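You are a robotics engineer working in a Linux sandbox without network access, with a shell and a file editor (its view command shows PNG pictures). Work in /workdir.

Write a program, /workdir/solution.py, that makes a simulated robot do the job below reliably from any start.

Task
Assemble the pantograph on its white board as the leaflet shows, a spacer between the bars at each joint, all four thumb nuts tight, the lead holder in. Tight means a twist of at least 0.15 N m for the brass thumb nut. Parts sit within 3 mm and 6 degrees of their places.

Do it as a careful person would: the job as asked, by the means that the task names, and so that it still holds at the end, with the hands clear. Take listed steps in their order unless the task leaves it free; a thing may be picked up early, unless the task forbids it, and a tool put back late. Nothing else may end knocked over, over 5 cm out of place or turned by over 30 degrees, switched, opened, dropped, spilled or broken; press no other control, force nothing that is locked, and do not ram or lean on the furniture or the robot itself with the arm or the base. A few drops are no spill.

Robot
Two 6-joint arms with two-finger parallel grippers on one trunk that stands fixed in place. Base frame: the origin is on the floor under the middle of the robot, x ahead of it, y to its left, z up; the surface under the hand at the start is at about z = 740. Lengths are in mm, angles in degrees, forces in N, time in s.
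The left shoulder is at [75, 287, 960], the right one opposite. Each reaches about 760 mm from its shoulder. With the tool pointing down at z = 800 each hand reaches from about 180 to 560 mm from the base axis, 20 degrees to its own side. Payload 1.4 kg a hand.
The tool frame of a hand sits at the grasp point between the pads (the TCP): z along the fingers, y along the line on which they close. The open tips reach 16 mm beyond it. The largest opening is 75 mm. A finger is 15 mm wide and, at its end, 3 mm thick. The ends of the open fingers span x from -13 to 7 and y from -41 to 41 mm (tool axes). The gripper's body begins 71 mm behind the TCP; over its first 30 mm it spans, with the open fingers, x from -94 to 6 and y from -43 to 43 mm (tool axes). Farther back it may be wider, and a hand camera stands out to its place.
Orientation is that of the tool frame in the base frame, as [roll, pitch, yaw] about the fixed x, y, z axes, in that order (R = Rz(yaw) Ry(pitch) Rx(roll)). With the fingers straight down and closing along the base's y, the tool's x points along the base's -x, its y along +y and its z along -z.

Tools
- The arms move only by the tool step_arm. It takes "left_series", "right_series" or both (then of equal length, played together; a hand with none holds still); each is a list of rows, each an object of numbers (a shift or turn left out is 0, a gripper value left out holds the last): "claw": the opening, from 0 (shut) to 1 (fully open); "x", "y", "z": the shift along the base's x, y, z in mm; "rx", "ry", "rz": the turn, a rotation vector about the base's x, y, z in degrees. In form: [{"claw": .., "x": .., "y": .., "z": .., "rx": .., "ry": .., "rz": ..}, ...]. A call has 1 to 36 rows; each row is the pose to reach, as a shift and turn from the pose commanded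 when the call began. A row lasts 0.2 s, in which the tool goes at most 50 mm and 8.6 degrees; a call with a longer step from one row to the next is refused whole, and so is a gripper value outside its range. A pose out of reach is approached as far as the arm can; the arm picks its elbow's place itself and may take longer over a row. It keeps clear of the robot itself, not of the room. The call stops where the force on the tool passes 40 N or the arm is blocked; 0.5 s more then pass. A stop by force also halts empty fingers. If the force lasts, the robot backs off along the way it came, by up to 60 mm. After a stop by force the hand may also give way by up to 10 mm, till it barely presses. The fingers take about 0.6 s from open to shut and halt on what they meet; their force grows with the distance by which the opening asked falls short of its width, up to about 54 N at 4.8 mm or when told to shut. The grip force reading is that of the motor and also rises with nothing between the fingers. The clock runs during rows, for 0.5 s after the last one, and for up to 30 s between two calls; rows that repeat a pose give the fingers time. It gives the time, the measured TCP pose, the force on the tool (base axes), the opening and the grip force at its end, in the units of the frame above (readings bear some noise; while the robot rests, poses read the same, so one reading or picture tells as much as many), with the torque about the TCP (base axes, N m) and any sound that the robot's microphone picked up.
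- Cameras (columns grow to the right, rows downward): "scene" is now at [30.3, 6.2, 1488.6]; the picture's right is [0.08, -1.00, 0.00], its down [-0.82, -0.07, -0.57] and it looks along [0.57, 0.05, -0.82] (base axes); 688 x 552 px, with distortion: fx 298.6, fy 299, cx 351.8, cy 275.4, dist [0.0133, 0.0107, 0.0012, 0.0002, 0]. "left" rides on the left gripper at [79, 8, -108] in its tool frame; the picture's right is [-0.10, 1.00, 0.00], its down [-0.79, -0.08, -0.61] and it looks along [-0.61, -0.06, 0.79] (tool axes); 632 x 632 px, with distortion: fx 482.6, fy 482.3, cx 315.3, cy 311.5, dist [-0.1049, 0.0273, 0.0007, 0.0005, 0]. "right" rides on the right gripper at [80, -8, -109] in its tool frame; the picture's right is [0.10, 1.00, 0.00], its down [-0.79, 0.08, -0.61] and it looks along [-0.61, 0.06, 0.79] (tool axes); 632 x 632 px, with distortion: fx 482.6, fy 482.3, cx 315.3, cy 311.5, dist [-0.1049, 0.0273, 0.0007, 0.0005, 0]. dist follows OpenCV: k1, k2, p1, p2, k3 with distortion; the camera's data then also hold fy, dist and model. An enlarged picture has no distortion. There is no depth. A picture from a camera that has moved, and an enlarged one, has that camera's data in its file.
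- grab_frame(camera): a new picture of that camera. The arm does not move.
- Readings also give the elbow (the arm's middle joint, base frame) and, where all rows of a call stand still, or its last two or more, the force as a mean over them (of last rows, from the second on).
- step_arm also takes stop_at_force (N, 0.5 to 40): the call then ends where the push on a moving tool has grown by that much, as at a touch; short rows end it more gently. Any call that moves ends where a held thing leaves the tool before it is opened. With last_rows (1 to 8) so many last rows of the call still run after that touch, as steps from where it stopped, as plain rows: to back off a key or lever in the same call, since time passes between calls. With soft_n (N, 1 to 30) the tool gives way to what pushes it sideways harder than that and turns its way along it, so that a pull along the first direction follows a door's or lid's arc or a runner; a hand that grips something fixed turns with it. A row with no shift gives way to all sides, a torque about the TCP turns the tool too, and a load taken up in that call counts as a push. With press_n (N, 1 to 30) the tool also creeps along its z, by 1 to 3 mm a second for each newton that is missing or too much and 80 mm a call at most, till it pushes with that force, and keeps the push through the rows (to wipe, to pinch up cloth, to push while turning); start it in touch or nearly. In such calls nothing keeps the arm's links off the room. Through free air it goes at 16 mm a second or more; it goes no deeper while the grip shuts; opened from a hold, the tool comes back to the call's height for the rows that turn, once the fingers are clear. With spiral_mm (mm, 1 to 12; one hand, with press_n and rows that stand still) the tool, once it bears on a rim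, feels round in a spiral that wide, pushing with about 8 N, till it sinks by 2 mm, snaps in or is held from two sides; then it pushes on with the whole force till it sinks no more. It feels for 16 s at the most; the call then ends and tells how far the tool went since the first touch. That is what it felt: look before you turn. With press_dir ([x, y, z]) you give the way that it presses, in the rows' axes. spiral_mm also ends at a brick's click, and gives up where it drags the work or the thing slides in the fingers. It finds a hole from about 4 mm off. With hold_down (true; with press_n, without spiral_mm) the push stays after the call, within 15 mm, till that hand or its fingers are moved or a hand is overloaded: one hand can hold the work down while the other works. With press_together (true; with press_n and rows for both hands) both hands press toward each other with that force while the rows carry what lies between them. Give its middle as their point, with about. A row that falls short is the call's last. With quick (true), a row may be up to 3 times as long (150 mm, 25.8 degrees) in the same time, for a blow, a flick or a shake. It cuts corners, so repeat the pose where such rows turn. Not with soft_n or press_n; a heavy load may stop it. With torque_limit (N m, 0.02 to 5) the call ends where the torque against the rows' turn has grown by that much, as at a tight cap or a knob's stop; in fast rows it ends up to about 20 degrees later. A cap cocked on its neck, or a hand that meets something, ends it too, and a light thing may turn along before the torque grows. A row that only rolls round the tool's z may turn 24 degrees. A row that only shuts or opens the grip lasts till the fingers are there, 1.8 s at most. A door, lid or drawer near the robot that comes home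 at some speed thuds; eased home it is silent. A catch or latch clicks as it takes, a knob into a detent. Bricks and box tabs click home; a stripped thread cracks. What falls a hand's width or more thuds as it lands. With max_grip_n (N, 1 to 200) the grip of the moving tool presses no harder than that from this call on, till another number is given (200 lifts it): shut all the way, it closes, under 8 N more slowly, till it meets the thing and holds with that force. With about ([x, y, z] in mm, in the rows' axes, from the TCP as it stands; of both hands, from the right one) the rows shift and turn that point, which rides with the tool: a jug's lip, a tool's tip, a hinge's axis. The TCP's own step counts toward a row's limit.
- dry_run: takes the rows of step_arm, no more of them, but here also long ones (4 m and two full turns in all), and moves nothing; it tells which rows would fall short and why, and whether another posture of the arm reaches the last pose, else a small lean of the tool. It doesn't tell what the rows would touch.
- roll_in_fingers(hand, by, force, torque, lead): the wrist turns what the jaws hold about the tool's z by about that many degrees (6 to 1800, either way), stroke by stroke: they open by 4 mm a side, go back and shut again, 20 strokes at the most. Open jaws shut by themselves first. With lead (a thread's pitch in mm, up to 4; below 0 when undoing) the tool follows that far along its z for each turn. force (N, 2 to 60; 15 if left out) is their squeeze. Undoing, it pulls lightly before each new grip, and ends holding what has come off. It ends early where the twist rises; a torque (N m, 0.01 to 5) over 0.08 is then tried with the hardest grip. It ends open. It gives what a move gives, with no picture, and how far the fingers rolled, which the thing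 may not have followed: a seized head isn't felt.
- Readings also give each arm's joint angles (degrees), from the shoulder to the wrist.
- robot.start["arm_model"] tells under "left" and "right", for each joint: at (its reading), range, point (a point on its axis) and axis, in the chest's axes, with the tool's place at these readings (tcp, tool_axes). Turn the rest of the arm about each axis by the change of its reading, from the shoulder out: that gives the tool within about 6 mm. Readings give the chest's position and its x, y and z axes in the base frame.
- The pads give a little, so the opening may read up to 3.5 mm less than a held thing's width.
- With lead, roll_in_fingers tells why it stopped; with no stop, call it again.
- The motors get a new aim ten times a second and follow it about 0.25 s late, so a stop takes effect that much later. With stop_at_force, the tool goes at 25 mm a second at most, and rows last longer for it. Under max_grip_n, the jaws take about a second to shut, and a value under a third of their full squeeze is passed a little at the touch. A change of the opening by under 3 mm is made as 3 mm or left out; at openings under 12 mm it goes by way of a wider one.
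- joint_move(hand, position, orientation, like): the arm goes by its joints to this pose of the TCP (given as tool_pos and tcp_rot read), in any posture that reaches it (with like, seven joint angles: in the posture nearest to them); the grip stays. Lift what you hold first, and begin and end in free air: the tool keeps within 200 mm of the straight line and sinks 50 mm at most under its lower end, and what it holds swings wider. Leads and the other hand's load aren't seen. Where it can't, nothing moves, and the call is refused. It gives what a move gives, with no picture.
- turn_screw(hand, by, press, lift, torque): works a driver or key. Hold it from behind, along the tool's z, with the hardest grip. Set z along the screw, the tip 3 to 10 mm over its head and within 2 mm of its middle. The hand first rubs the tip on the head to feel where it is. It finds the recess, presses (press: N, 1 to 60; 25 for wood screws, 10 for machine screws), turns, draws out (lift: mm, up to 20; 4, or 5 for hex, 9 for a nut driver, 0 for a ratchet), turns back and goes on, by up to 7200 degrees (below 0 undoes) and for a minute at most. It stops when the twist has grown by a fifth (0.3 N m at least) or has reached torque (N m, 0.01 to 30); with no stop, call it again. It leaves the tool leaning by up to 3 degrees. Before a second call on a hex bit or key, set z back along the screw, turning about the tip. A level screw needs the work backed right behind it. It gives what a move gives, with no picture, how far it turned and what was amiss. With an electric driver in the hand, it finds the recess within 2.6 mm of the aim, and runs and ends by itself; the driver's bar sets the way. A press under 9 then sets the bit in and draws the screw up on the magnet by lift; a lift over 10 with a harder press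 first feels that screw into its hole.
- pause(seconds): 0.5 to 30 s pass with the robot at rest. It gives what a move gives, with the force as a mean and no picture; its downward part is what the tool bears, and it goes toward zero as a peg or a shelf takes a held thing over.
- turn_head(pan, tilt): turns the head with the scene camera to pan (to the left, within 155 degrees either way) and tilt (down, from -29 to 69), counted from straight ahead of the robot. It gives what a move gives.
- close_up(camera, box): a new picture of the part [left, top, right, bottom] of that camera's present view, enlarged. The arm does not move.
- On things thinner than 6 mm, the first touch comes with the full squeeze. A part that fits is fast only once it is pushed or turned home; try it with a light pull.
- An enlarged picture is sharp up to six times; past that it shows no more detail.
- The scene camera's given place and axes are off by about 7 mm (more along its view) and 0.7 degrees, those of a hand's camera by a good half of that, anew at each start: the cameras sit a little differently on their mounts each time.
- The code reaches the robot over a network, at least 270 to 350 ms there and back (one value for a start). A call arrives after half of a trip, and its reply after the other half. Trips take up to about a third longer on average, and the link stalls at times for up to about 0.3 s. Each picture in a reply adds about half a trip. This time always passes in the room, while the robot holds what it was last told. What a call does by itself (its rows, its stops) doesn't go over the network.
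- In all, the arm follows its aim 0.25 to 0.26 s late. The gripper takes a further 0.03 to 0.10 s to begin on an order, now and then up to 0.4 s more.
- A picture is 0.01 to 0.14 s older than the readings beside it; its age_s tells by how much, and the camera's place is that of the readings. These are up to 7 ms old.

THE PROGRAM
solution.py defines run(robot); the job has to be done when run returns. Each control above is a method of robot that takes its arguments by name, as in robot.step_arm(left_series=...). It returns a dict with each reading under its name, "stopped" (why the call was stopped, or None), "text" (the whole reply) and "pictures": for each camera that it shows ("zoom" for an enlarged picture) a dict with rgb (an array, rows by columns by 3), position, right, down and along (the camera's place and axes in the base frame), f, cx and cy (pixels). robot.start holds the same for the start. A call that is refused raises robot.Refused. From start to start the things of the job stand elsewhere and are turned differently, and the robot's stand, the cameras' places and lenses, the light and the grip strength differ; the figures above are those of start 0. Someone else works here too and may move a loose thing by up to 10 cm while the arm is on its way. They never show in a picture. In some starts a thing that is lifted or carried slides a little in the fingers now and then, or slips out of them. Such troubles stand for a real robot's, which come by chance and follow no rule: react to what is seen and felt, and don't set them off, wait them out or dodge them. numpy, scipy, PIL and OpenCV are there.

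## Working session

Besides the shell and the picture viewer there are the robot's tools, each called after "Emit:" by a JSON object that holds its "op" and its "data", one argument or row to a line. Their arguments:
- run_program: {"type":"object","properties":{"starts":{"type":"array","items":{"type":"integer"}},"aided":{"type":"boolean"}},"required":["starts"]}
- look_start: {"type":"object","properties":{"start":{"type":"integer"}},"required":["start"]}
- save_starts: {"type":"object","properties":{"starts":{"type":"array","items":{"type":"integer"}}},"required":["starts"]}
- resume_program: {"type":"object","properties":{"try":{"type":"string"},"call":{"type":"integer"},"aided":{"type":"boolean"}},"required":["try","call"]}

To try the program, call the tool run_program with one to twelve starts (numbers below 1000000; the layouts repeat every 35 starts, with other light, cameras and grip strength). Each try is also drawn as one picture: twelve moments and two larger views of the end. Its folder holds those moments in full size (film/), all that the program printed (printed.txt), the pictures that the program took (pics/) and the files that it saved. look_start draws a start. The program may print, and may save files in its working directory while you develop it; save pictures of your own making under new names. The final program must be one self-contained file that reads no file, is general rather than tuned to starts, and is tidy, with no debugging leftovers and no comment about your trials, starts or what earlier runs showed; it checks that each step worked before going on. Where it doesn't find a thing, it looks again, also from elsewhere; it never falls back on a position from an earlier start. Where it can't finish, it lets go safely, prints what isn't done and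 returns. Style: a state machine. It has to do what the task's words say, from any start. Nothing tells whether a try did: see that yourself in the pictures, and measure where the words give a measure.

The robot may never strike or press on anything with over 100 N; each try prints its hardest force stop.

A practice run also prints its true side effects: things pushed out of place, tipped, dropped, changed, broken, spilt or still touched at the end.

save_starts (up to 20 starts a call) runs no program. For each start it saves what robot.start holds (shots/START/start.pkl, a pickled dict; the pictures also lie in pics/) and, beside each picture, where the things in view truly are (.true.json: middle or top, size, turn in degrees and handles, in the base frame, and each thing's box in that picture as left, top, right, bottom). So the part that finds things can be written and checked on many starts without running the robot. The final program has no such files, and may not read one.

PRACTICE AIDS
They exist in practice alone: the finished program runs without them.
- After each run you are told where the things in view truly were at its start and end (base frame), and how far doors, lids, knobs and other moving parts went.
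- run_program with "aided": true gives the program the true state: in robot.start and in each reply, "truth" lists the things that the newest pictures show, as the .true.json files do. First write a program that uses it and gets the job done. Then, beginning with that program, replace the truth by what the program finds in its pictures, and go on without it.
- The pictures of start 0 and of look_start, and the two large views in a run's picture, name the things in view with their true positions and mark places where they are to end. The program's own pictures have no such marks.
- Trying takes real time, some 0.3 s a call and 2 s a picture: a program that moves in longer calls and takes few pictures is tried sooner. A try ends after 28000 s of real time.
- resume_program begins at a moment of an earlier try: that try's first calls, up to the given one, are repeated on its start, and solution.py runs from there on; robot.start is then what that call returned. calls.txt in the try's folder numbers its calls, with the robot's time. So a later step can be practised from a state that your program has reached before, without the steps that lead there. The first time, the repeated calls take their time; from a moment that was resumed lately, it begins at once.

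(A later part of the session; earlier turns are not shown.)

```bash
cd /workdir; cat src/kinds.py src/planner.py src/sight.py
```

```text
# ---------------------------------------------------------------- the gripper and the kinds of parts

FINGER_NEAR, FINGER_FAR, FINGER_TIP, FULL_OPENING = 5.5, -4.5, 16.0, 75.0
FINGER_SLICES = ((FINGER_TIP, FINGER_FAR, 2.6), (-10.3, -27.0, 7.3), (-35.0, -52.0, 16.5), (-54.0, -96.0, 26.0))
PITCHES = (-32, -24, -12, 0, 10, 20, 28, 35, 40, 44, 48)
ROUND, SQUARE, ANY_LEAN = range(0, 360, 20), range(0, 360, 90), (0, -90, 90)
PLAY, NUT_WIDTH, PADS = 12.0, 25.0, 11 * EZ


@functools.lru_cache
def finger_solids(gap):
    """Both fingers, slice by slice from their tips, and the body that they ride on."""
    shape = Shape()
    for slices, side in itertools.product(zip(FINGER_SLICES, FINGER_SLICES[1:]), (1, -1)):
        shape.hull([[x, side * (gap / 2 + y), z] for z, far, thick in slices for x in (FINGER_NEAR, far) for y in (0, thick)])
    half = max(gap / 2 + 27, 46)
    return shape.block([-97, -half, -92], [7, half, -54])


@functools.lru_cache
def gripper_points(gap):
    """Points on the wrist, on the body with the camera, and on the fingertips, each with the reach it stands for."""
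    solids = finger_solids(gap).solids
    wrist = Shape().block([-96, -30, -150], [-14, 30, -92]).block([-125, -50, -275], [0, 50, -145])
    camera = Shape().block([0, -14, -127], [80, 14, -111])
    camera.hull([[x, y, z] for x, z in ((70, -115), (88, -101), (102, -119), (84, -133)) for y in (-21, 21)])
    groups = (wrist.solids, 22.0, 15), (solids[2:] + camera.solids, 8.0, 5), (solids[:2], 3.0, 1)
    return [(np.concatenate([solid.skin(spacing) for solid in group]), reach) for group, spacing, reach in groups]


def finger_outline(gap):
    """The edges of the fingertips as the hand's own camera sees them."""
    shape = Shape()
    for side in (1, -1):
        points = [[FINGER_NEAR, side * (gap / 2 + y), z] for z, y in ((13.7, 3.0), (-10.3, 7.3), (-19.3, 10.7))]
        tip = [[FINGER_NEAR, side * (gap / 2 + y), 15.95] for y in (1.55, 2.05)]
        for a, b in [*zip(points, points[1:]), *[tip] * 8]:
            shape.line(a, b, EX)
    return shape


@dataclass(eq=False)
class Grasp:
    """A way to hold a part: the tool's pose in its frame, and its width between the fingers.

    The fingers may come askew by an angle about the vertical; the part then turns as they shut.
    """
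    tool: np.ndarray
    width: float
    cost: float
    skew: float = 0.0

    def at(self, T):
        """The tool's pose to take a part that lies at a pose."""
        return skewed(T @ self.tool, self.skew)


def skewed(tools, angle):
    return twist(pose(p=apply(tools, PADS)), stack(0, 0, 0, 0, 0, angle)) @ tools


def grasps(width, anchor, rolls, leans=(0,), depth=5.0, floor=-np.inf, cost=0.0):
    """Grasps with an anchor point a depth up between the fingertips; from above, these stay over a floor."""
    found = []
    for roll, lean, pitch in itertools.product(rolls, leans, PITCHES):
        R = tool_rot(roll, lean + pitch)
        T = pose(R, anchor - R @ [0.5, 0, FINGER_TIP - depth])
        lowest = apply(T, stack([FINGER_NEAR, FINGER_FAR], 0, FINGER_TIP))[:, 2].min()
        found.append(Grasp(raised(T, 0.0 if lean else max(0.0, floor - lowest)), width, cost))
    return found


def end_grasps(length, cost):
    """Grasps of a lying block by its foot and its tip."""
    middle, holds = stack(0, 0, length / 2), grasps(length, np.zeros(3), (0, 180), cost=cost)
    return [replace(hold, tool=pose(turn(2, roll) @ turn(0, 90), middle) @ hold.tool) for roll in SQUARE for hold in holds]


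def attitudes(yaws, tilts, rolls=(0,)):
    yaw, lean, roll = combinations(yaws, tilts, rolls).T
    return turn(2, yaw) @ turn(1, lean) @ turn(2, roll)


@dataclass(eq=False)
class Kind:
    """A kind of part.

    Its colour is the least and greatest brightness and the redness and blueness, as logarithms against
    the mats' grey, of the block between the two corners. It rests level or leans in the given attitudes,
    and looks the same after each of so many turns about its z.
    """
    name: str
    shape: Shape
    colour: tuple
    corners: tuple
    turns: int
    level: np.ndarray
    leaning: np.ndarray
    candidates: list = field(repr=False)

    def __post_init__(self):
        self.centre, self.size = np.mean(self.corners, 0), np.ptp(self.corners, axis=0)
        self.core = self.centre + self.size * grid((0.3, 0.1), (0.3, 0.3), (0.3, 0.3))
        self.reach = np.abs(self.shape.skin - self.centre).max(0)
        self.span = 2 * norm(self.shape.skin - self.centre).max()
        self.long = self.size[0] > 100
        self.ends = stack([-1, 1], 0, 0) * max(self.reach[0] - 12, 0)
        leans = np.unique(np.round(tilt(self.level)))
        self.rests = attitudes([0], leans, range(0, 360, 90 if self.turns > 2 else 360))

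    def grasps(self):
        """Those candidates in which the gripper touches the part only with its pads."""
        def clear(grasp):
            points = np.concatenate([points for points, _ in gripper_points(grasp.width + 2)[1:]])
            return all(solid.depth(apply(grasp.tool, points)).min() > 0.5 for solid in self.shape.solids)
        return list(filter(clear, self.candidates))

    def likeness(self, rgb, grey):
        """Between 0 and 1: how well each pixel fits its colour."""
        darkest, brightest, red, blue = self.colour
        level = np.log((rgb + 8.0) / (grey + 8.0))
        tint = np.hypot(level[..., 0] - level[..., 1] - red, level[..., 2] - level[..., 1] - blue)
        shade = level.max(-1) - np.clip(level.max(-1), darkest, brightest)
        return np.exp(-0.5 * (tint / (0.09 + 0.22 * math.hypot(red, blue))) ** 2 - 0.5 * (shade / 0.12) ** 2).astype(np.float32)


def block_kind(name, shape, colour, height, neck):
    level = np.r_[attitudes(range(0, 90, 10), [0]), attitudes(range(0, 360, 10), [90])]
    leaning = attitudes(range(0, 360, 15), (26, 42, 58, 72), (0, 22, 45, 68))
    by_block = grasps(20, stack(0, 0, height - 6), SQUARE, ANY_LEAN, floor=9.0, cost=0.1)
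    by_ends = end_grasps(shape.skin[:, 2].max(), cost=1.5)
    return Kind(name, shape, colour, ([-10, -10, 0], [10, 10, height]), 4, level, leaning, by_block + neck + by_ends)


def pivot_kind(name, colour):
    by_stud = grasps(6, stack(0, 0, 31), ROUND, depth=8.0) + grasps(6, stack(0, 0, 40), ROUND, (-90, 90), cost=0.5)
    return block_kind(name, pivot_shape(), colour, 18, by_stud)


def bar_kind(name, colour, half, turns, eyelets):
    places = np.arange(-4, 5) * (half - 22) / 4
    holds = [grasps(22, stack(x, 0, 3), (0, 180), floor=floor, cost=cost + (x / 110) ** 2)
             for x in places for floor, cost in ((-3.0, 0.0), (0.6, 0.3))]
    level = attitudes(np.arange(0, 360 / turns, 2.5), [0])
    return Kind(name, bar_shape(half, eyelets), colour, ([-half, -11, 4], [half, 11, 6]), turns, level, level[:0], sum(holds, []))


def eyelets(*places):
    return [(x * LINK, 3.3, 5.5) for x in places]


BLACK = pivot_kind("black pivot", (-3.0, -0.7, 0.0, 0.02))
RED = pivot_kind("red tracer pivot", (-1.3, 0.4, 0.95, -0.06))
GREEN = block_kind("green pencil socket", socket_shape(), (-1.5, -0.2, -0.5, -0.35), 28,
                   grasps(14, stack(0, 0, 35), ROUND, floor=29.5, cost=0.1))
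BROWN = bar_kind("long brown bar", (-1.4, -0.35, 0.29, -0.2), 121.7, 2, eyelets(-1, -1 / 3, 0, 1 / 3, 1))
BLUE = bar_kind("long blue bar", (-1.0, 0.3, -0.4, 0.45), 121.7, 1, eyelets(-1, -1 / 3, 0, 1 / 3) + [(LINK, 7.3, 9.5)])
PALE = bar_kind("short pale bar", (-0.5, 0.5, 0.2, -0.35), 67.4, 2, eyelets(-0.5, 0.5))
SPACER = Kind("spacer", spacer_shape(), (0.1, 1.0, 0.0, -0.02), ([-10, -10, 2], [10, 10, 4]), 18,
              attitudes([0], [0]), attitudes(range(0, 360, 30), (15, 32, 50, 70)),
              grasps(20, stack(0, 0, 2), ROUND, floor=-4.0) + grasps(20, stack(0, 0, 2), ROUND, floor=0.4, cost=0.4))
NUT = Kind("thumb nut", nut_shape(), (-0.8, 0.6, 0.2, -0.74), ([-12, -12, 4], [12, 12, 13]), 18,
           np.r_[attitudes([0], (0, 180)), attitudes(range(0, 360, 15), [90])], attitudes(range(0, 360, 30), (22, 45, 135, 158)),
           grasps(NUT_WIDTH, stack(0, 0, 8.5), ROUND, (0, -90, 90, 180), floor=3.0))
HOLDER = Kind("lead holder", holder_shape(), (-0.9, 0.4, 0.67, -0.6), ([-6, -6, 62], [6, 6, 100]), 18,
              attitudes(range(0, 360, 5), [90]), attitudes(range(0, 360, 6), (72, 82, 98, 108)),
              grasps(12, stack(0, 0, 72), ROUND, ANY_LEAN, cost=0.2) + grasps(12, stack(0, 0, 72), ROUND, depth=9.0))


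@dataclass(eq=False)
class Goal:
    """A place on the board. A part engages a depth above its seat and is let go a drop above it, after a press that deep."""
    kind: Kind
    name: str
    seat: np.ndarray
    depth: float
    drop: float = 0.0
    press: float = 2.0


def in_pocket(kind, spot):
    return Goal(kind, f"{kind.name} in the {spot} pocket", flat(*SPOTS[spot], -POCKET_DEPTH), POCKET_DEPTH)


def between(kind, a, b, height):
    ends = np.array([SPOTS[a], SPOTS[b]])
    seat = flat(*ends.mean(0), height, heading(ends[1] - ends[0]))
    return Goal(kind, f"{kind.name} from {a} to {b}", seat, STUD_TIP - height)


def on_stud(kind, spot, height, drop):
    return Goal(kind, f"{kind.name} on the {spot} joint", flat(*SPOTS[spot], height), STUD_TIP - height, drop)


JOINTS = ("top", "left", "right", "tracer")
STEPS = (
    [in_pocket(GREEN, "pencil"), in_pocket(RED, "tracer"), *(in_pocket(BLACK, spot) for spot in JOINTS[:3])],
    [between(BROWN, "anchor", "top", 12.0), between(PALE, "tracer", "right", 12.0)],
    [on_stud(SPACER, spot, 18.0, 7.0) for spot in JOINTS],
    [between(PALE, "left", "tracer", 22.0), between(BLUE, "top", "pencil", 22.0)],
    [on_stud(NUT, spot, 28.0, 6.0) for spot in JOINTS],
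    [Goal(HOLDER, "lead holder in the socket", flat(*SPOTS["pencil"], SLEEVE_TIP - 38), 38.0, press=8.0)])
GOALS = sum(STEPS, [])
KINDS = (BLUE, BROWN, PALE, HOLDER, GREEN, RED, NUT, BLACK, SPACER)
# ---------------------------------------------------------------- planning

STROKE_STEP = 4.0


def effort(arm, tools, widths, relief, lift=40.0, slack=0.0):
    """How awkward each tool pose is for an arm that opens and shuts on a width there; infinite where it can't.

    The arm has to reach the pose and a lift above it. The fingertips may lie a slack too deep,
    and the other margins shrink with it.
    """
    lean, roll = 180 - tilt(tools), np.abs(tools[..., 2, 1])
    cost, widths = 0.7 * (lean / 45) ** 2 + (roll / 0.3) ** 2, np.broadcast_to(widths, lean.shape)
    able = (lean < 58) & (roll < 0.62 + 0.06 * slack) & (norm(tools[..., :3, 3] - ARM_BASE[arm.hand]) < 750)
    for height in (0.0, lift):
        margin = arm.margin(raised(tools[able], height))
        cost[able] += (0.5 if height else 3.0) * np.exp(-margin.clip(0) / 7)
        able[able] = margin > (0 if height else 3) - slack / 2
    for width in np.unique(widths[able]):
        wrist, body, tips = gripper_points(width + PLAY)
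        both = np.r_[tips[0], gripper_points(width)[2][0]]
        for (points, reach), least, give in (((both, 1), 0.0, slack), (body, 2.5, slack / 3), (wrist, 5.0, slack / 3)):
            chosen = able & (widths == width)
            room = relief.clearance(tools[chosen], points, reach) - least
            cost[chosen] += 1.5 * np.exp(-room.clip(-1) / 3) if least else -0.8 * room.clip(-slack, 0)
            able[chosen] = room > -give
        chosen = able & (widths == width)
        cost[chosen] += 1.5 * (relief.clearance(tools[chosen], both, 4) < -slack)
    return np.where(able, cost, np.inf)


def resting_places(scene, part, count):
    """Up to that many poses in which a part lies level and safe, spread evenly over the free surfaces."""
    kind, mats = part.kind, np.array([T[:2, 3] for T in scene.mats.values()])
    low = np.array([scene.front + 25, mats[:, 1].min() - 120, 0, 0])
    high = np.array([scene.leaflet[0, 3] - 30, mats[:, 1].max() + 120, 360, len(kind.rests)])
    x, y, yaw, rest = (low + (high - low) * Halton(4, scramble=False).random(12 * count)).T
    R = turn(2, yaw) @ kind.rests[rest.astype(int)]
    poses, skin = pose(R, stack(x, y, 0) - R @ kind.centre), kind.shape.skin[::3]
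    ground, others = scene.ground(), Relief([other.body for other in scene.known(part)], 0.0)
    poses = raised(poses, -ground.clearance(poses, skin, 5))
    points, base = apply(poses, skin), apply(poses, kind.centre + grid(*((half, half / 3) for half in np.minimum(kind.reach, 30) + 4)))
    level = points[..., 2].min(1)
    safe = (ground.height(base).min(1) > level - 0.2) & (level < BOARD_TOP + 0.1) & (points[..., 0].min(1) > scene.front + 12)
    return poses[safe & (others.clearance(poses, skin, 10) > 0)][:count]


class Route:
    """The cheapest way to take a part to its goal, if need be by laying it down to change the grasp or the arm.

    A daring route may begin with the fingers askew or against what the part lies on. Each failure
    with the part shuffles the costs of its grasps a little more, so that other ones get tried.
    """

    RELAY, GOOD = 4.0, 10.0

    def __init__(self, scene, arms, part, goal, daring):
        self.scene, self.arms, self.part, self.goal = scene, arms, part, goal
        self.skews, self.slack = ((0, 8, -8, 16, -16, 24, -24), 3.0) if daring else ((0,), 0.0)
        self.relief, self.grasps = scene.relief(part), part.kind.grasps
        self.places, self.onward, self.searches = np.zeros((0, 4, 4)), np.zeros(0), [250, 1000, 3000]
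        whims = np.random.default_rng(part.failures).uniform(0, 0.4 * min(part.failures, 4), (len(arms), len(self.grasps)))
        self.extra = whims + [grasp.cost / 2 for grasp in self.grasps]
        self.holding = 1.5 * self.efforts(self.seats()).min(0)

    def seats(self):
        """The poses in which the part may be let go at its goal."""
        turns = self.part.kind.turns
        return self.scene.board @ self.goal.seat @ flat(0, 0, self.goal.drop, np.arange(turns) * 360 / turns)

    def efforts(self, poses, skew=0.0, slack=0.0):
        """The effort by pose of the part, arm and grasp."""
        tools, widths = np.array([grasp.tool for grasp in self.grasps]), [grasp.width for grasp in self.grasps]
        table = []
        for chunk in np.array_split(poses, len(poses) // 40 + 1):
            placed = skewed(chunk[:, None] @ tools, skew) if skew else chunk[:, None] @ tools
            table.append(np.stack([effort(arm, placed, widths, self.relief, slack=slack) for arm in self.arms], 1))
        return np.concatenate(table) + self.extra + (skew / 16) ** 2

    def widen(self):
        """Takes more resting places into account."""
        self.places = resting_places(self.scene, self.part, self.searches.pop(0))
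        table = self.efforts(self.places, slack=self.slack)
        for _ in range(3):
            self.onward = self.RELAY + (table + self.holding).min((1, 2))
            self.holding = np.minimum(self.holding, (table + self.onward[:, None, None]).min(0, initial=np.inf))

    def pick(self, search=True):
        """The cost of the way from where the part lies, and the arm and the grasp to begin it with."""
        here = np.concatenate([self.efforts(self.part.pose[None], skew, self.slack) for skew in self.skews])
        while search and self.searches and np.isfinite(here).any():
            if (here + self.holding).min() < here.min() + self.GOOD * (4 - len(self.searches)):
                break
            self.widen()
        k, a, g = np.unravel_index((here + self.holding).argmin(), here.shape)
        return here[k, a, g] + self.holding[a, g], self.arms[a], replace(self.grasps[g], skew=self.skews[k])

    def allows(self, arm, tool, width):
        """Whether a grasp is still fair once the part's pose is known better."""
        return np.isfinite(effort(arm, tool[None], width, self.relief, slack=self.slack + 2.0)[0])

    def place(self, arm, width):
        """The pose to take the part to as the arm holds it, and whether that is its goal."""
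        while True:
            seats, tool = self.seats(), inv(arm.load.pose)
            costs = np.r_[1.5 * effort(arm, seats @ tool, width, self.relief, slack=1.5),
                          effort(arm, self.places @ tool, width, self.relief, slack=3.0) + self.onward]
            if np.isfinite(costs).any():
                return np.r_[seats, self.places][costs.argmin()], costs.argmin() < len(seats)
            if not self.searches:
                raise Trouble("there is no place for the part as it is held")
            self.widen()


def plan_strokes(scene, arms, nut, busy):
    """The arm and the tool poses, clockwise round a nut at steps of STROKE_STEP, that turn it soonest and most easily."""
    seated, relief, best = scene.board @ nut.goal.seat, scene.relief(nut), (0, None, None)
    for arm, grasp in itertools.product(arms, grasps(NUT_WIDTH, NUT.centre, [0], floor=3.0)):
        tools = flat(*seated[:3, 3], arm.bearing(seated[:3, 3]) + np.arange(120, -121, -STROKE_STEP)) @ grasp.tool
        costs, paces = effort(arm, tools, grasp.width, relief, lift=8.0), arm.paces(tools)
        for first, last in itertools.combinations(np.flatnonzero(np.isfinite(costs)), 2):
            rows = paces[first:last].sum()
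            merit = (last - first) / (1.3 * rows + 22) * (1.2 if arm is busy else 1.0) / (3 + costs[first:last + 1].mean())
            if merit > best[0] and last - first > 5 and rows < MOST_ROWS - 5:
                best = merit, arm, inv(seated) @ tools[first:last + 1]
    if best[1] is None:
        raise Trouble("neither arm can turn the nut")
    return best[1:]
# ---------------------------------------------------------------- close looks from a hand

def refit(view, bodies, frame, sigma, vectors, covers=()):
    """Aligns bodies from trial motions that lie about a millimetre apart, whatever the view's enlargement."""
    scale = view.scale(frame[:3, 3])
    reaches = np.round(np.geomspace(max(1.3 * scale, 6), 2, 7)).astype(int)
    return align([(view, bodies)], frame, sigma, vectors, max(1.5, 0.5 * scale), 3, covers, reaches=reaches)


def likelier(expected, other):
    """The fit near the expected pose, unless the other one is clearly better."""
    return other if other.support > expected.support + 0.2 else expected


def calibrate(scene, arm):
    """Learns an arm's errors from views of the board in various postures."""
    postures = ((0, 20, 110, 0, 5), (-50, -60, 60, 35, 15), (-50, -30, 60, -40, -10), (-10, 0, 55, 0, 35),
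                (40, 40, 60, -30, 20), (40, 0, 70, 30, 25), (20, 60, 70, 70, 0), (20, 60, 70, -70, 0))
    arm.samples, steps = [], np.arange(25)
    for x, y, z, yaw, pitch in postures:
        point, rough = apply(scene.board, [x, y * arm.side, z]), len(arm.samples) < 2
        inward = turn(2, arm.bearing(point)) @ -EX
        trials = pose(tool_rot(arm.bearing(point) + yaw, np.minimum(pitch + 2.5 * steps, 44)), point + 8 * steps[:, None] * inward)
        arm.travel(trials[(arm.margin(trials) > 10).argmax()], scene.skyline(), margin=40.0 if rough else 16.0)
        if arm.mount is arm.told_mount:
            arm.find_mount()
            arm.grip(FULL_OPENING)
        view = arm.look()
        vectors = grid((22, 2), (22, 2), (8, 8), 0, 0, (6, 2)) if rough else grid((10, 1), (10, 1), 0, 0, 0, (2, 1))
        fit = align([(view, scene.assembly())], pose(view.camera[:3, :3], arm.pose[:3, 3]), [9, 9, 9, 5, 5, 5], vectors,
                    3.0 if rough else 2.0, 4, scene.bodies(), reaches=(14, 10, 8, 6, 4, 3, 2, 2))
        log(arm.hand, "sight", difference(inv(fit.motion) @ arm.pose, arm.pose), fit.spread, fit.support, fit.count)  # DEV
        overlay(view, moved(scene.assembly(), fit.motion))  # DEV
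        if fit.support > 0.5:
            arm.learn(inv(fit.motion) @ arm.pose, fit.spread)
            view.camera = inv(fit.motion) @ view.camera
            scene.note_grey(arm.hand, view)
    log(arm.hand, "error", arm.error, scene.greys)  # DEV
    if len(arm.samples) < 5:
        arm.samples = []
        raise Trouble(f"the {arm.hand} camera did not find the board often enough")


def sight_loose(scene, arm, part):
    """The pose in which the hand sees a loose part near its known place, or None."""
    kind, lean = part.kind, tilt(part.pose)
    view, step = arm.look(part.centre, kind.span + 30), min(6.0, 120 / kind.span)
    rocks = 8.0 if np.abs(lean - tilt(kind.level)).min() > 5 else 0.3
    is_round = kind.turns > 4 and abs(lean - 90) > 85
    fit = refit(view, [part.body], pose(p=part.centre), [6, 6, 1.5, rocks, rocks, 0.1 if is_round else 8],
                grid((10, 1), (10, 1), 0, 0, 0, 0 if is_round else (3 * step, step)), scene.bodies(part))
    log("loose", kind.name, fit.vector, fit.support, fit.count, versus(fit.motion @ part.pose, kind))  # DEV
    overlay(view, moved([part.body], fit.motion), scene.bodies(part))  # DEV
    return fit.motion @ part.pose if fit.support > 0.55 else None


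def sight_load(arm, kind):
    """Measures how the part lies between the fingers: much as before, unless it has clearly slid. Tells whether it has."""
    view, step = arm.look(apply(arm.carried.pose, kind.centre), kind.span + 20), min(4.0, 240 / kind.span)
    pads = arm.pose @ pose(p=PADS)
    fit = likelier(refit(view, [arm.carried], pads, [1.2, 0.5, 1.2, 0.4, 0.5, 0.4], grid((2, 1), 0, (2, 1), 0, 0, 0)),
                   refit(view, [arm.carried], pads, [4, 1, 4, 3, 10, 3], grid((9, 1), 0, (9, 1), 0, (5 * step, step), 0)))
    log("load", kind.name, fit.vector, fit.support, fit.count, versus(fit.motion @ arm.carried.pose, kind))  # DEV
    overlay(view, moved([arm.carried], fit.motion))  # DEV
    if fit.support < 0.4:
        raise Trouble(f"the {kind.name} is not to be seen between the fingers")
    arm.load.pose = inv(arm.pose) @ fit.motion @ arm.carried.pose
    return norm(fit.vector) > 2.5


def sight_board(scene, arm):
    """The pose in which the hand sees the board. The scene follows if the board has shifted."""
    view, covers = arm.look(), scene.bodies() + ([arm.carried] if arm.load else [])
    fit = refit(view, scene.assembly(), pose(p=stack(*arm.pose[:2, 3], BOARD_TOP)), [4, 4, 0.8, 0.15, 0.15, 1.5],
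                grid((8, 1), (8, 1), 0, 0, 0, (2, 0.5)), covers)
    log("board", fit.vector, fit.support, fit.count)  # DEV
    overlay(view, moved(scene.assembly(), fit.motion), covers)  # DEV
    if fit.support < 0.45:
        raise Trouble("the board is not where it was")
    seen = fit.motion @ scene.board
    scene.move_board(seen)
    return seen


def sight_mounted(scene, arm, part):
    """The pose in which the hand sees a part at or above its seat, or None."""
    view, covers = arm.look(part.centre + 4 * EZ, part.kind.span + 30), scene.bodies(part)
    above = grid((1, 1), (1, 1), (9, 1), 0, (6, 1) if part.kind.long else 0, 0) + [0, 0, 7, 0, 0, 0]
    fit = likelier(refit(view, [part.body], part.pose, [1.2, 1.2, 0.7, 0.7, 0.7, 1], grid((2, 1), (2, 1), 0, 0, 0, 0), covers),
                   refit(view, [part.body], part.pose, [1, 1, 8, 3, 4, 2], above, covers))
    log("mounted", part.kind.name, fit.vector, fit.support, fit.count, versus(fit.motion @ part.pose, part.kind))  # DEV
    overlay(view, moved([part.body], fit.motion), covers)  # DEV
    return fit.motion @ part.pose if fit.support > 0.45 else None
```

```bash
cd /workdir; cat src/parts.py src/scene.py
```

```text
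# ---------------------------------------------------------------- the kit

TABLE, MAT_TOP, BOARD_TOP = 740.0, 749.0, 756.0
SPOTS = {"anchor": (-83, 122), "tracer": (-83, 0), "pencil": (-83, -122), "left": (7, 61), "right": (7, -61), "top": (97, 0)}
POCKETS = ("tracer", "pencil", "left", "right", "top")
LINK = math.dist(SPOTS["left"], SPOTS["top"])
POCKET_DEPTH, STUD_TIP, SLEEVE_TIP = 6.0, 41.0, 35.0


def board_shape():
    """The board's edges, its pockets and its anchor pin; the origin is in the middle of its top."""
    shape = Shape().box([-125, -148, -16], [125, 148, 0], foot=False)
    shape.solids = []
    for spot, out in itertools.product(POCKETS, (EX, EY, -EX, -EY)):
        centre, along = stack(*SPOTS[spot], 0), np.cross(EZ, out)
        shape.line(centre + out * 11.4 - along * 10, centre + out * 11.4 + along * 10)
        for depth, half in ((1.0, 8.0), (POCKET_DEPTH, 5.5)):
            middle = centre + out * 10.4 - EZ * depth
            shape.line(middle - along * half, middle + along * half, EZ, -out, mode=CONCAVE)
    at = SPOTS["anchor"]
    shape.ring(14, 2, at=at).ring(9, 12, at=at).rod(9, 5, 12, at).rod(3, 14, 28, at).ring(2, 30, at=at)
    return shape.drum(14, 0, 2, at).drum(9, 2, 12, at).drum(3, 12, 30, at)


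def slab_shape():
    """The bulk of the board, with a slight rise on each pocket so that nothing is laid there."""
    shape = Shape().block([-125, -148, -16], [125, 148, 0])
    for x, y in map(SPOTS.get, POCKETS):
        shape.block([x - 12, y - 12, -1], [x + 12, y + 12, 0.3])
    return shape


def mat_shape():
    return Shape().box([-150, -130, -9], [150, 130, 0], foot=False)


def rack_shape():
    return Shape().box([-44, -116, 0], [-36, 116, 12], foot=False).box([36, -116, 0], [44, 116, 12], foot=False)


def stands_shape():
    """The holder's stand and the spacers' pedestals on the mat of small parts."""
    shape = Shape().box([102.5, -35, 0], [132.5, -5, 41], foot=False)
    for y in (90, 35, -20, -75):
        shape.drum(6.5, 0, 8, (-25, y))
    return shape


def leaflet_shape():
    """The leaflet, leaning back from its lower edge at the origin."""
    corners = np.array([[0, -210, 8], [0, 210, 8], [150, 210, 268], [150, -210, 268]])
    shape = Shape().hull(np.r_[corners, corners * [1, 1, 0]])
    for a, b in zip(corners, np.roll(corners, 1, 0)):
        shape.line(a, b, -EX)
    return shape


def pivot_shape():
    shape = Shape().box([-10, -10, 0], [10, 10, 18], 0.9).ring(3, 18, mode=CONCAVE)
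    return shape.rod(3, 19, 45.5).ring(2, 47).drum(3, 18, 47)


def socket_shape():
    shape = Shape().box([-10, -10, 0], [10, 10, 28], 0.3).ring(7, 28, mode=CONCAVE)
    return shape.rod(7, 28.5, 39).ring(6, 41).drum(7, 28, 41)


def spacer_shape():
    shape = Shape().ring(10, 4).ring(10, 0, up=-1).ring(3.3, 4, out=0).ring(3.3, 0, up=-1, out=0)
    return shape.rod(10, 0.5, 3.5).drum(10, 0, 4)


def nut_shape():
    shape = Shape().ring(12.3, 13).ring(12.3, 4, up=-1).ring(3.3, 13, out=0).ring(3.3, 0, up=-1, out=0)
    return shape.ring(7, 0, up=-1, out=0).rod(12.3, 4.5, 12.5).drum(12.3, 4, 13).drum(7, 0, 4)


def bar_shape(half, eyelets):
    """A bar along x; an eyelet is its place and its inner and outer radius."""
    shape = Shape().box([-half, -11, 0], [half, 11, 6], 0.3)
    for x, inner, outer in eyelets:
        shape.ring(inner, 6, out=0, at=(x, 0)).ring(outer, 6, out=0, at=(x, 0))
    return shape


def holder_shape():
    shape = Shape().rod(4, 8, 37).rod(6, 39, 97).ring(6, 38, up=-1).ring(6, 62, up=0).ring(4.2, 100)
    return shape.drum(1, 0, 6).drum(4, 6, 38).drum(6, 38, 100)


BOARD, SLAB, MAT, RACK, STANDS, LEAFLET = (
    board_shape(), slab_shape(), mat_shape(), rack_shape(), stands_shape(), leaflet_shape())
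PLATFORM = Body(Shape().block([-100, -425, TABLE], [172, 425, 900]), pose())
HOLDER_IN_STAND = flat(117.5, -20, 4)
# ---------------------------------------------------------------- the scene

class Trouble(Exception):
    """A step did not work out; the program looks at the scene anew."""


@dataclass(eq=False)
class Part:
    """A part at its last known pose (None if that is unknown); once mounted at a goal, it rides with the board."""
    kind: Kind
    pose: np.ndarray = None
    goal: Goal = None
    failures: int = 0
    turned: float = 0.0
    tight: bool = False

    @property
    def body(self):
        return Body(self.kind.shape, self.pose, floor=BOARD_TOP if self.goal else -np.inf)

    @property
    def centre(self):
        return apply(self.pose, self.kind.centre)

    def fits(self, seen):
        """Whether a pose in which it is seen is as good as its own."""
        miss = apply(seen, self.kind.ends) - apply(self.pose, self.kind.ends)
        return norm(miss[:, :2]).max() < 3.5 and np.abs(miss[:, 2]).max() < 3.0 and tilt(seen) < 6


class Scene:
    """What is known of the things on the table."""

    FOUND = 0.55

    def __init__(self, robot):
        self.robot, self.parts = robot, [Part(goal.kind) for goal in GOALS]
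        self.board, self.mats, self.leaflet, self.front = None, {}, None, 0.0
        self.correction, self.greys, self.doubted = pose(), {}, []

    def fixtures(self):
        if self.board is None:
            return []
        return [Body(BOARD, self.board), Body(LEAFLET, self.leaflet), *(Body(shape, T) for shape, T in self.mats.items())]

    def known(self, without=None):
        return [part for part in self.parts if part.pose is not None and part is not without]

    def bodies(self, without=None):
        """All that is known and may hide something."""
        return self.fixtures() + [part.body for part in self.known(without)]

    def assembly(self):
        return [Body(BOARD, self.board)] + [part.body for part in self.parts if part.goal]

    def ground(self, things=(), level=TABLE):
        plates = [Body(SLAB, self.board), *(Body(MAT, T) for T in self.mats.values())] if self.mats else []
        return Relief([PLATFORM, *plates, *self.fixtures(), *things], level)

    def relief(self, without=None):
        return self.ground([part.body for part in self.known(without)])

    def skyline(self):
        """The relief to travel over: nowhere lower than a part that may stand there unknown."""
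        return self.ground([part.body for part in self.known()], MAT_TOP + 42 if self.mats else 900.0)

    def loose(self, kind):
        return [part for part in self.parts if part.kind is kind and not part.goal]

    def missing(self):
        return [part for part in self.parts if part.pose is None]

    def move_board(self, seen):
        for part in self.parts:
            if part.goal:
                part.pose = levelled(seen) @ inv(self.board) @ part.pose
        self.board = levelled(seen)

    # Looking from the head.

    def overview(self, lens=None, point=None, span=None):
        view = take_picture(self.robot, "scene", lens, point, span)
        view.camera = self.correction @ view.camera
        return view

    def find_board(self, wide):
        """Finds the board. At first its known height and level also correct the pose of the head's camera."""
        first = self.board is None
        guess, reach = (flat(500, 90, BOARD_TOP), 234) if first else (self.board, 120)
        fit = align([(wide, [Body(BOARD, guess)])], guess, [300, 300, 10 if first else 0.1, 0.01, 0.01, 30],
                    grid((reach, 6), (reach, 6), 0, 0, 0, (21, 3)), 1.5, 6, reaches=(4, 3, 2, 2))
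        guess = fit.motion @ guess
        close = self.overview(wide, guess[:3, 3], 400)
        mounted = [] if first else moved(self.assembly()[1:], guess @ inv(self.board))
        fit = align([(close, [Body(BOARD, guess), *mounted])], guess, [9, 9, 9, 1, 1, 2] if first else [9, 9, 0.1, 0.01, 0.01, 2],
                    grid((6, 2), (6, 2), 0, 0, 0, (2, 1)))
        log("board", fit.support, fit.count, fit.vector)  # DEV
        if fit.support < 0.4:
            raise Trouble("the board is not to be seen")
        seen = fit.motion @ guess
        if first:
            self.correction = levelled(seen) @ inv(seen)
            wide.camera = self.correction @ wide.camera
        return levelled(seen)

    def find_mat(self, wide, board, fittings, side):
        """The pose of the mat on one side of the board, and an enlarged view of that side."""
        guess = flat(board[0, 3], board[1, 3] + 305 * side, MAT_TOP)
        bodies = [Body(MAT, guess), Body(fittings, guess)]
        rough = align([(wide, bodies)], guess, [300, 300, 0.1, 0.01, 0.01, 20],
                      grid((160, 5), (150, 5), 0, 0, 0, (6, 3)), 1.2, 4, reaches=(4, 3, 2, 2)).motion
        close = self.overview(wide, (rough @ guess)[:3, 3], 560)
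        fit = align([(close, moved(bodies, rough))], rough @ guess, [5, 5, 0.1, 0.01, 0.01, 2], grid((6, 2), (6, 2), 0, 0, 0, (2, 1)))
        if fit.support < 0.4:
            raise Trouble("a mat is not to be seen")
        return fit.motion @ rough @ guess, close

    def find_leaflet(self, wide, mats):
        x, y, _ = np.mean([T[:3, 3] for T in mats.values()], 0)
        guess = flat(x + 185, y, TABLE)
        fit = align([(wide, [Body(LEAFLET, guess)])], guess, [50, 90, 1, 0.01, 1, 3],
                    grid((60, 4), (140, 4), 0, 0, 0, 0), 1.2, 3, reaches=(4, 3, 2, 2))
        return fit.motion @ guess if fit.support > 0.6 else guess

    def find_front(self, wide, mats):
        """Where the table begins: the nearest line before the mats that still has the colour beside them."""
        xs = min(T[0, 3] for T in mats.values()) - 168 - np.arange(0, 150, 2.0)
        ys = np.linspace(*(T[1, 3] for T in mats.values()), 40)
        level = np.log(sample(wide.rgb, wide.project(stack(xs[:, None], ys, TABLE))) + 8.0)
        tint = np.median(level - level.mean(-1, keepdims=True), 1)
        return xs[np.argmax(np.append(norm(tint - tint[0])[1:], 1.0) > 0.06)]

    def survey(self):
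        """Finds the fixtures and all loose parts that the head's camera shows."""
        wide = self.overview()
        board = self.find_board(wide)
        (rack, left), (stands, right) = self.find_mat(wide, board, RACK, 1), self.find_mat(wide, board, STANDS, -1)
        mats = {RACK: rack, STANDS: stands}
        self.move_board(board)
        self.mats, self.leaflet, self.front = mats, self.find_leaflet(wide, mats), self.find_front(wide, mats)
        views = [left, self.overview(wide, stack((rack[0, 3] + stands[0, 3]) / 2, board[1, 3], MAT_TOP), 560), right]
        self.note_grey("scene", right)
        for kind in KINDS:
            parts = [part for part in self.loose(kind) if part.pose is None or not self.confirms(views, part)]
            earlier = [part.pose for part in parts if part.pose is not None]
            for part in parts:
                part.pose = None
            self.discover(views, "scene", kind)
            for T in earlier:
                free = [part for part in parts if part.pose is None]
                if free and not self.overlaps(kind, T):
                    free[0].pose = T
        for view in [wide] + views:  # DEV
            overlay(view, self.bodies(), name=f"s{id(view) % 97}")  # DEV

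    def note_grey(self, camera, view):
        """Learns the mats' grey in a camera from a view that shows enough of them."""
        points = np.concatenate([apply(T, grid((140, 10), (120, 10), 0)) for T in self.mats.values()])
        points = points[view.shows(points)]
        points = points[~hidden(points, view.eye, [*self.bodies(), *view.covers])]
        if len(points) > 100:
            self.greys[camera] = np.percentile(sample(view.rgb, view.project(points)), 65, axis=0)

    # Finding parts.

    def confirms(self, views, part):
        """Whether the head's views show a part where it is thought to be."""
        matchers = (Matcher(view, self.greys["scene"], part.kind, part.centre, 1.8, self.bodies(part)) for view in views)
        return any(matcher.best(part.pose, grid((4, 1), (4, 1)))[0] > self.FOUND + 0.1 for matcher in matchers)

    def discover(self, views, camera, kind):
        """Looks for the parts of a kind whose place is unknown."""
        wanted = [part for part in self.loose(kind) if part.pose is None]
        if not wanted or camera not in self.greys:
            return
        grey, relief, found = self.greys[camera], self.relief(), []
        if kind is HOLDER:
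            home = self.mats[STANDS] @ HOLDER_IN_STAND
            found = [Matcher(view, grey, kind, apply(home, kind.centre), 1.8, self.bodies()).best(home, grid((4, 1), (4, 1)))
                     for view in views]
        proposals = sorted((p for view in views for p in self.proposals(view, grey, kind)), key=lambda p: -p[0])
        tried = []
        for _, view, point in proposals:
            enough = sum(merit > self.FOUND + 0.1 for merit, _ in found) >= len(wanted)
            if enough or len(tried) > len(wanted) + 5:
                break
            if all(norm(point - other) > 14 for other in tried):
                tried.append(point)
                found.append(self.recognise(view, grey, kind, point, relief))
        for merit, T in sorted(found, key=lambda f: -f[0]):
            if T is not None:  # DEV
                log("  seen", kind.name, merit, apply(T, kind.centre), tilt(T), heading(T[:3, 2 if tilt(T) > 10 else 0]), self.overlaps(kind, T))  # DEV
            if wanted and merit > self.FOUND and not self.overlaps(kind, T) and not (camera == "scene" and self.doubts(kind, T)):
                wanted.pop().pose = T

    def doubts(self, kind, T):
        """Whether a hand has looked in vain for such a part in that pose."""
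        return any(body.shape is kind.shape and norm((body.pose - T)[:3, 3]) < 6 and abs(tilt(body.pose) - tilt(T)) < 12
                   for body in self.doubted)

    def overlaps(self, kind, T):
        """Whether a part at that pose would lie within something that is known."""
        points = apply(T, kind.centre + 0.8 * (kind.core - kind.centre))
        inside = [solid.depth(apply(inv(body.pose), points)) < 1.0 for body in self.bodies() for solid in body.shape.solids]
        twins = [part for part in self.parts if part.kind is kind and part.pose is not None]
        return np.any(inside, 0).mean() > 0.5 or any(norm(part.centre - apply(T, kind.centre)) < 14 for part in twins)

    def proposals(self, view, grey, kind):
        """Points where a patch of the kind's colour and size, or a round rim of its size, stands out."""
        ys = [T[1, 3] for T in self.mats.values()]
        plane = stack(np.arange(self.front - 10, self.leaflet[0, 3] + 90, 2.0)[:, None],
                      np.arange(min(ys) - 260, max(ys) + 230, 2.0), 752.0)
        alike = [part.body for part in self.parts if part.kind is kind and part.pose is not None]
        alike += self.fixtures() if kind is BLACK else [Body(LEAFLET, self.leaflet)]
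        shown = view.shows(plane, 12)
        shown[shown] = ~hidden(plane[shown], view.eye, [Body(b.shape, b.pose, 1.5) for b in [*alike, *view.covers]])
        rgb = sample(cv2.GaussianBlur(view.rgb, (0, 0), 0.7), view.project(plane))
        likeness, (length, width) = kind.likeness(rgb, grey) * shown, kind.size[:2]
        offsets = stack(*np.ogrid[-length / 2 - 14:length / 2 + 15:2, -length / 2 - 14:length / 2 + 15:2])
        response = np.zeros(shown.shape, np.float32)
        for yaw in range(0, 180, 4 if length > width else 180):
            outside = (np.abs(offsets @ turn(2, yaw)[:2, :2]) - [length / 2, width / 2]).max(-1)
            inner, outer = outside < 0, (outside > 5) & (outside < 12)
            response = np.maximum(response, cv2.filter2D(likeness, -1, inner / inner.sum() - outer / outer.sum()))
        if kind is SPACER:
            products, rim = gradient_products(np.log(rgb.astype(np.float32) + 40), 0.6), turn(2, np.arange(0, 360, 15))[:, :2, 0]
            rims = [np.roll(edge_strength(products, way[::-1]), np.round(-5 * way).astype(int), (0, 1)) for way in rim]
            response = np.maximum(response, 1.5 * np.mean(rims, 0) * shown)
        peaks = (response == cv2.dilate(response, np.ones((9, 9)))) & (response > 0.15)
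        return [(value, view, point) for value, point in zip(response[peaks], plane[peaks])]

    def recognise(self, view, grey, kind, point, relief):
        """The merit and the pose of the best match near a point, in any attitude in which the kind may rest."""
        covers, results = self.bodies(), []
        middle = apply(settled(kind, pose(kind.level[:1], point - kind.level[0] @ kind.centre), view.eye, relief, 3.0)[0], kind.centre)
        rough, exact = (Matcher(view, grey, kind, middle, scale, covers) for scale in (1.3, np.clip(view.scale(point), 1.8, 3.5)))
        for R, sigma, doubt in ((kind.level, [6, 6, 0.5, 0.5, 0.5, 8], 0.0), (kind.leaning, [6, 6, 1, 8, 8, 8], 0.025)):
            if len(R) == 0 or any(merit > 0.82 for merit, _ in results):
                break
            poses = settled(kind, pose(R, point - R @ kind.centre), view.eye, relief, 3.0)
            for _, T in sorted((rough.best(T, grid((12, 1.5), (12, 1.5))) for T in poses), key=lambda trial: -trial[0])[:4]:
                for reaches in ((5, 4, 3), (3, 2, 2)):
                    T = settled(kind, T[None], view.eye, relief, 0.5)[0]
                    T = fit_edges([(exact.view, [Body(kind.shape, T)])], pose(p=apply(T, kind.centre)), sigma,
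                                  reaches=reaches, covers=covers).motion @ T
                results.append((exact.best(T)[0] - doubt, T))
        return max(results, key=lambda result: result[0] - 0.075 * (tilt(result[1]) > 10))


def levelled(board):
    return flat(*board[:2, 3], BOARD_TOP, heading(board[:3, 0]))


def settled(kind, poses, eye, relief, step):
    """Slides each pose along its line of sight to the lowest place at which the part is clear of the relief."""
    rays = apply(poses, kind.centre) - eye
    lifts = TABLE - apply(poses, kind.shape.skin)[..., 2].min(1) + np.arange(0, 60, step)[:, None]
    trials = shifted(poses, lifts[..., None] * rays / rays[:, 2:])
    free = relief.clearance(trials, kind.shape.skin[::math.ceil(step)]) > -0.4
    return trials[free.argmax(0), np.arange(len(poses))]


class Matcher:
    """Rates poses of a part in a cropped view: edges where it has them, its colour within and not around."""

    def __init__(self, whole, grey, kind, point, scale, covers):
        self.view = view = whole.crop(point, kind.span + 30, scale)
        self.kind = kind
        steps = (np.arange(view.size[0]) - view.centre[0]) / view.focal[0]
        rays = apply(pose(view.camera[:3, :3]), stack(steps[None], steps[:, None], 1.0).reshape(-1, 3))
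        points = view.eye + rays * (norm(point - view.eye) - kind.size[1] / 2)
        clear = (view.shows(points, 0) & ~hidden(points, view.eye, [*covers, *view.covers])).reshape(view.size)
        self.layers = np.dstack([gradient_products(view.tone, 1.1), clear]).astype(np.float32)
        self.likeness = np.where(clear, kind.likeness(view.rgb, grey), 0.4).astype(np.float32)

    def best(self, T, offsets=np.zeros((1, 2))):
        """The best merit under shifts by some pixels, and the pose so shifted."""
        view, offsets = self.view, offsets[:, None]
        points, tangents, outward = visible_edges(view, [Body(self.kind.shape, T)], spacing=max(3.5, self.kind.span / 25))
        if len(points) < 10:
            return 0.0, T
        pixels, normals = edge_normals(view, points, tangents)
        layers = sample(self.layers, pixels + offsets)
        edges = (edge_strength(layers[..., :3], normals) * layers[..., 3]).sum(1) / (layers[..., 3].sum(1) + 12)
        rim = (points + 2.5 * outward)[norm(outward) > 0.5]
        within, around = (sample(self.likeness, view.project(p) + offsets).sum(1) / max(len(p), 1)
                          for p in (apply(T, self.kind.core), rim))
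        merits = edges + 0.35 * (within - around)
        centre = apply(T, self.kind.centre)
        ray = view.camera[:3, :3] @ stack(*(view.project(centre) + offsets[merits.argmax(), 0] - view.centre) / view.focal, 1.0)
        return merits.max(), shifted(T, view.eye + ray * (centre - view.eye)[2] / ray[2] - centre)
```

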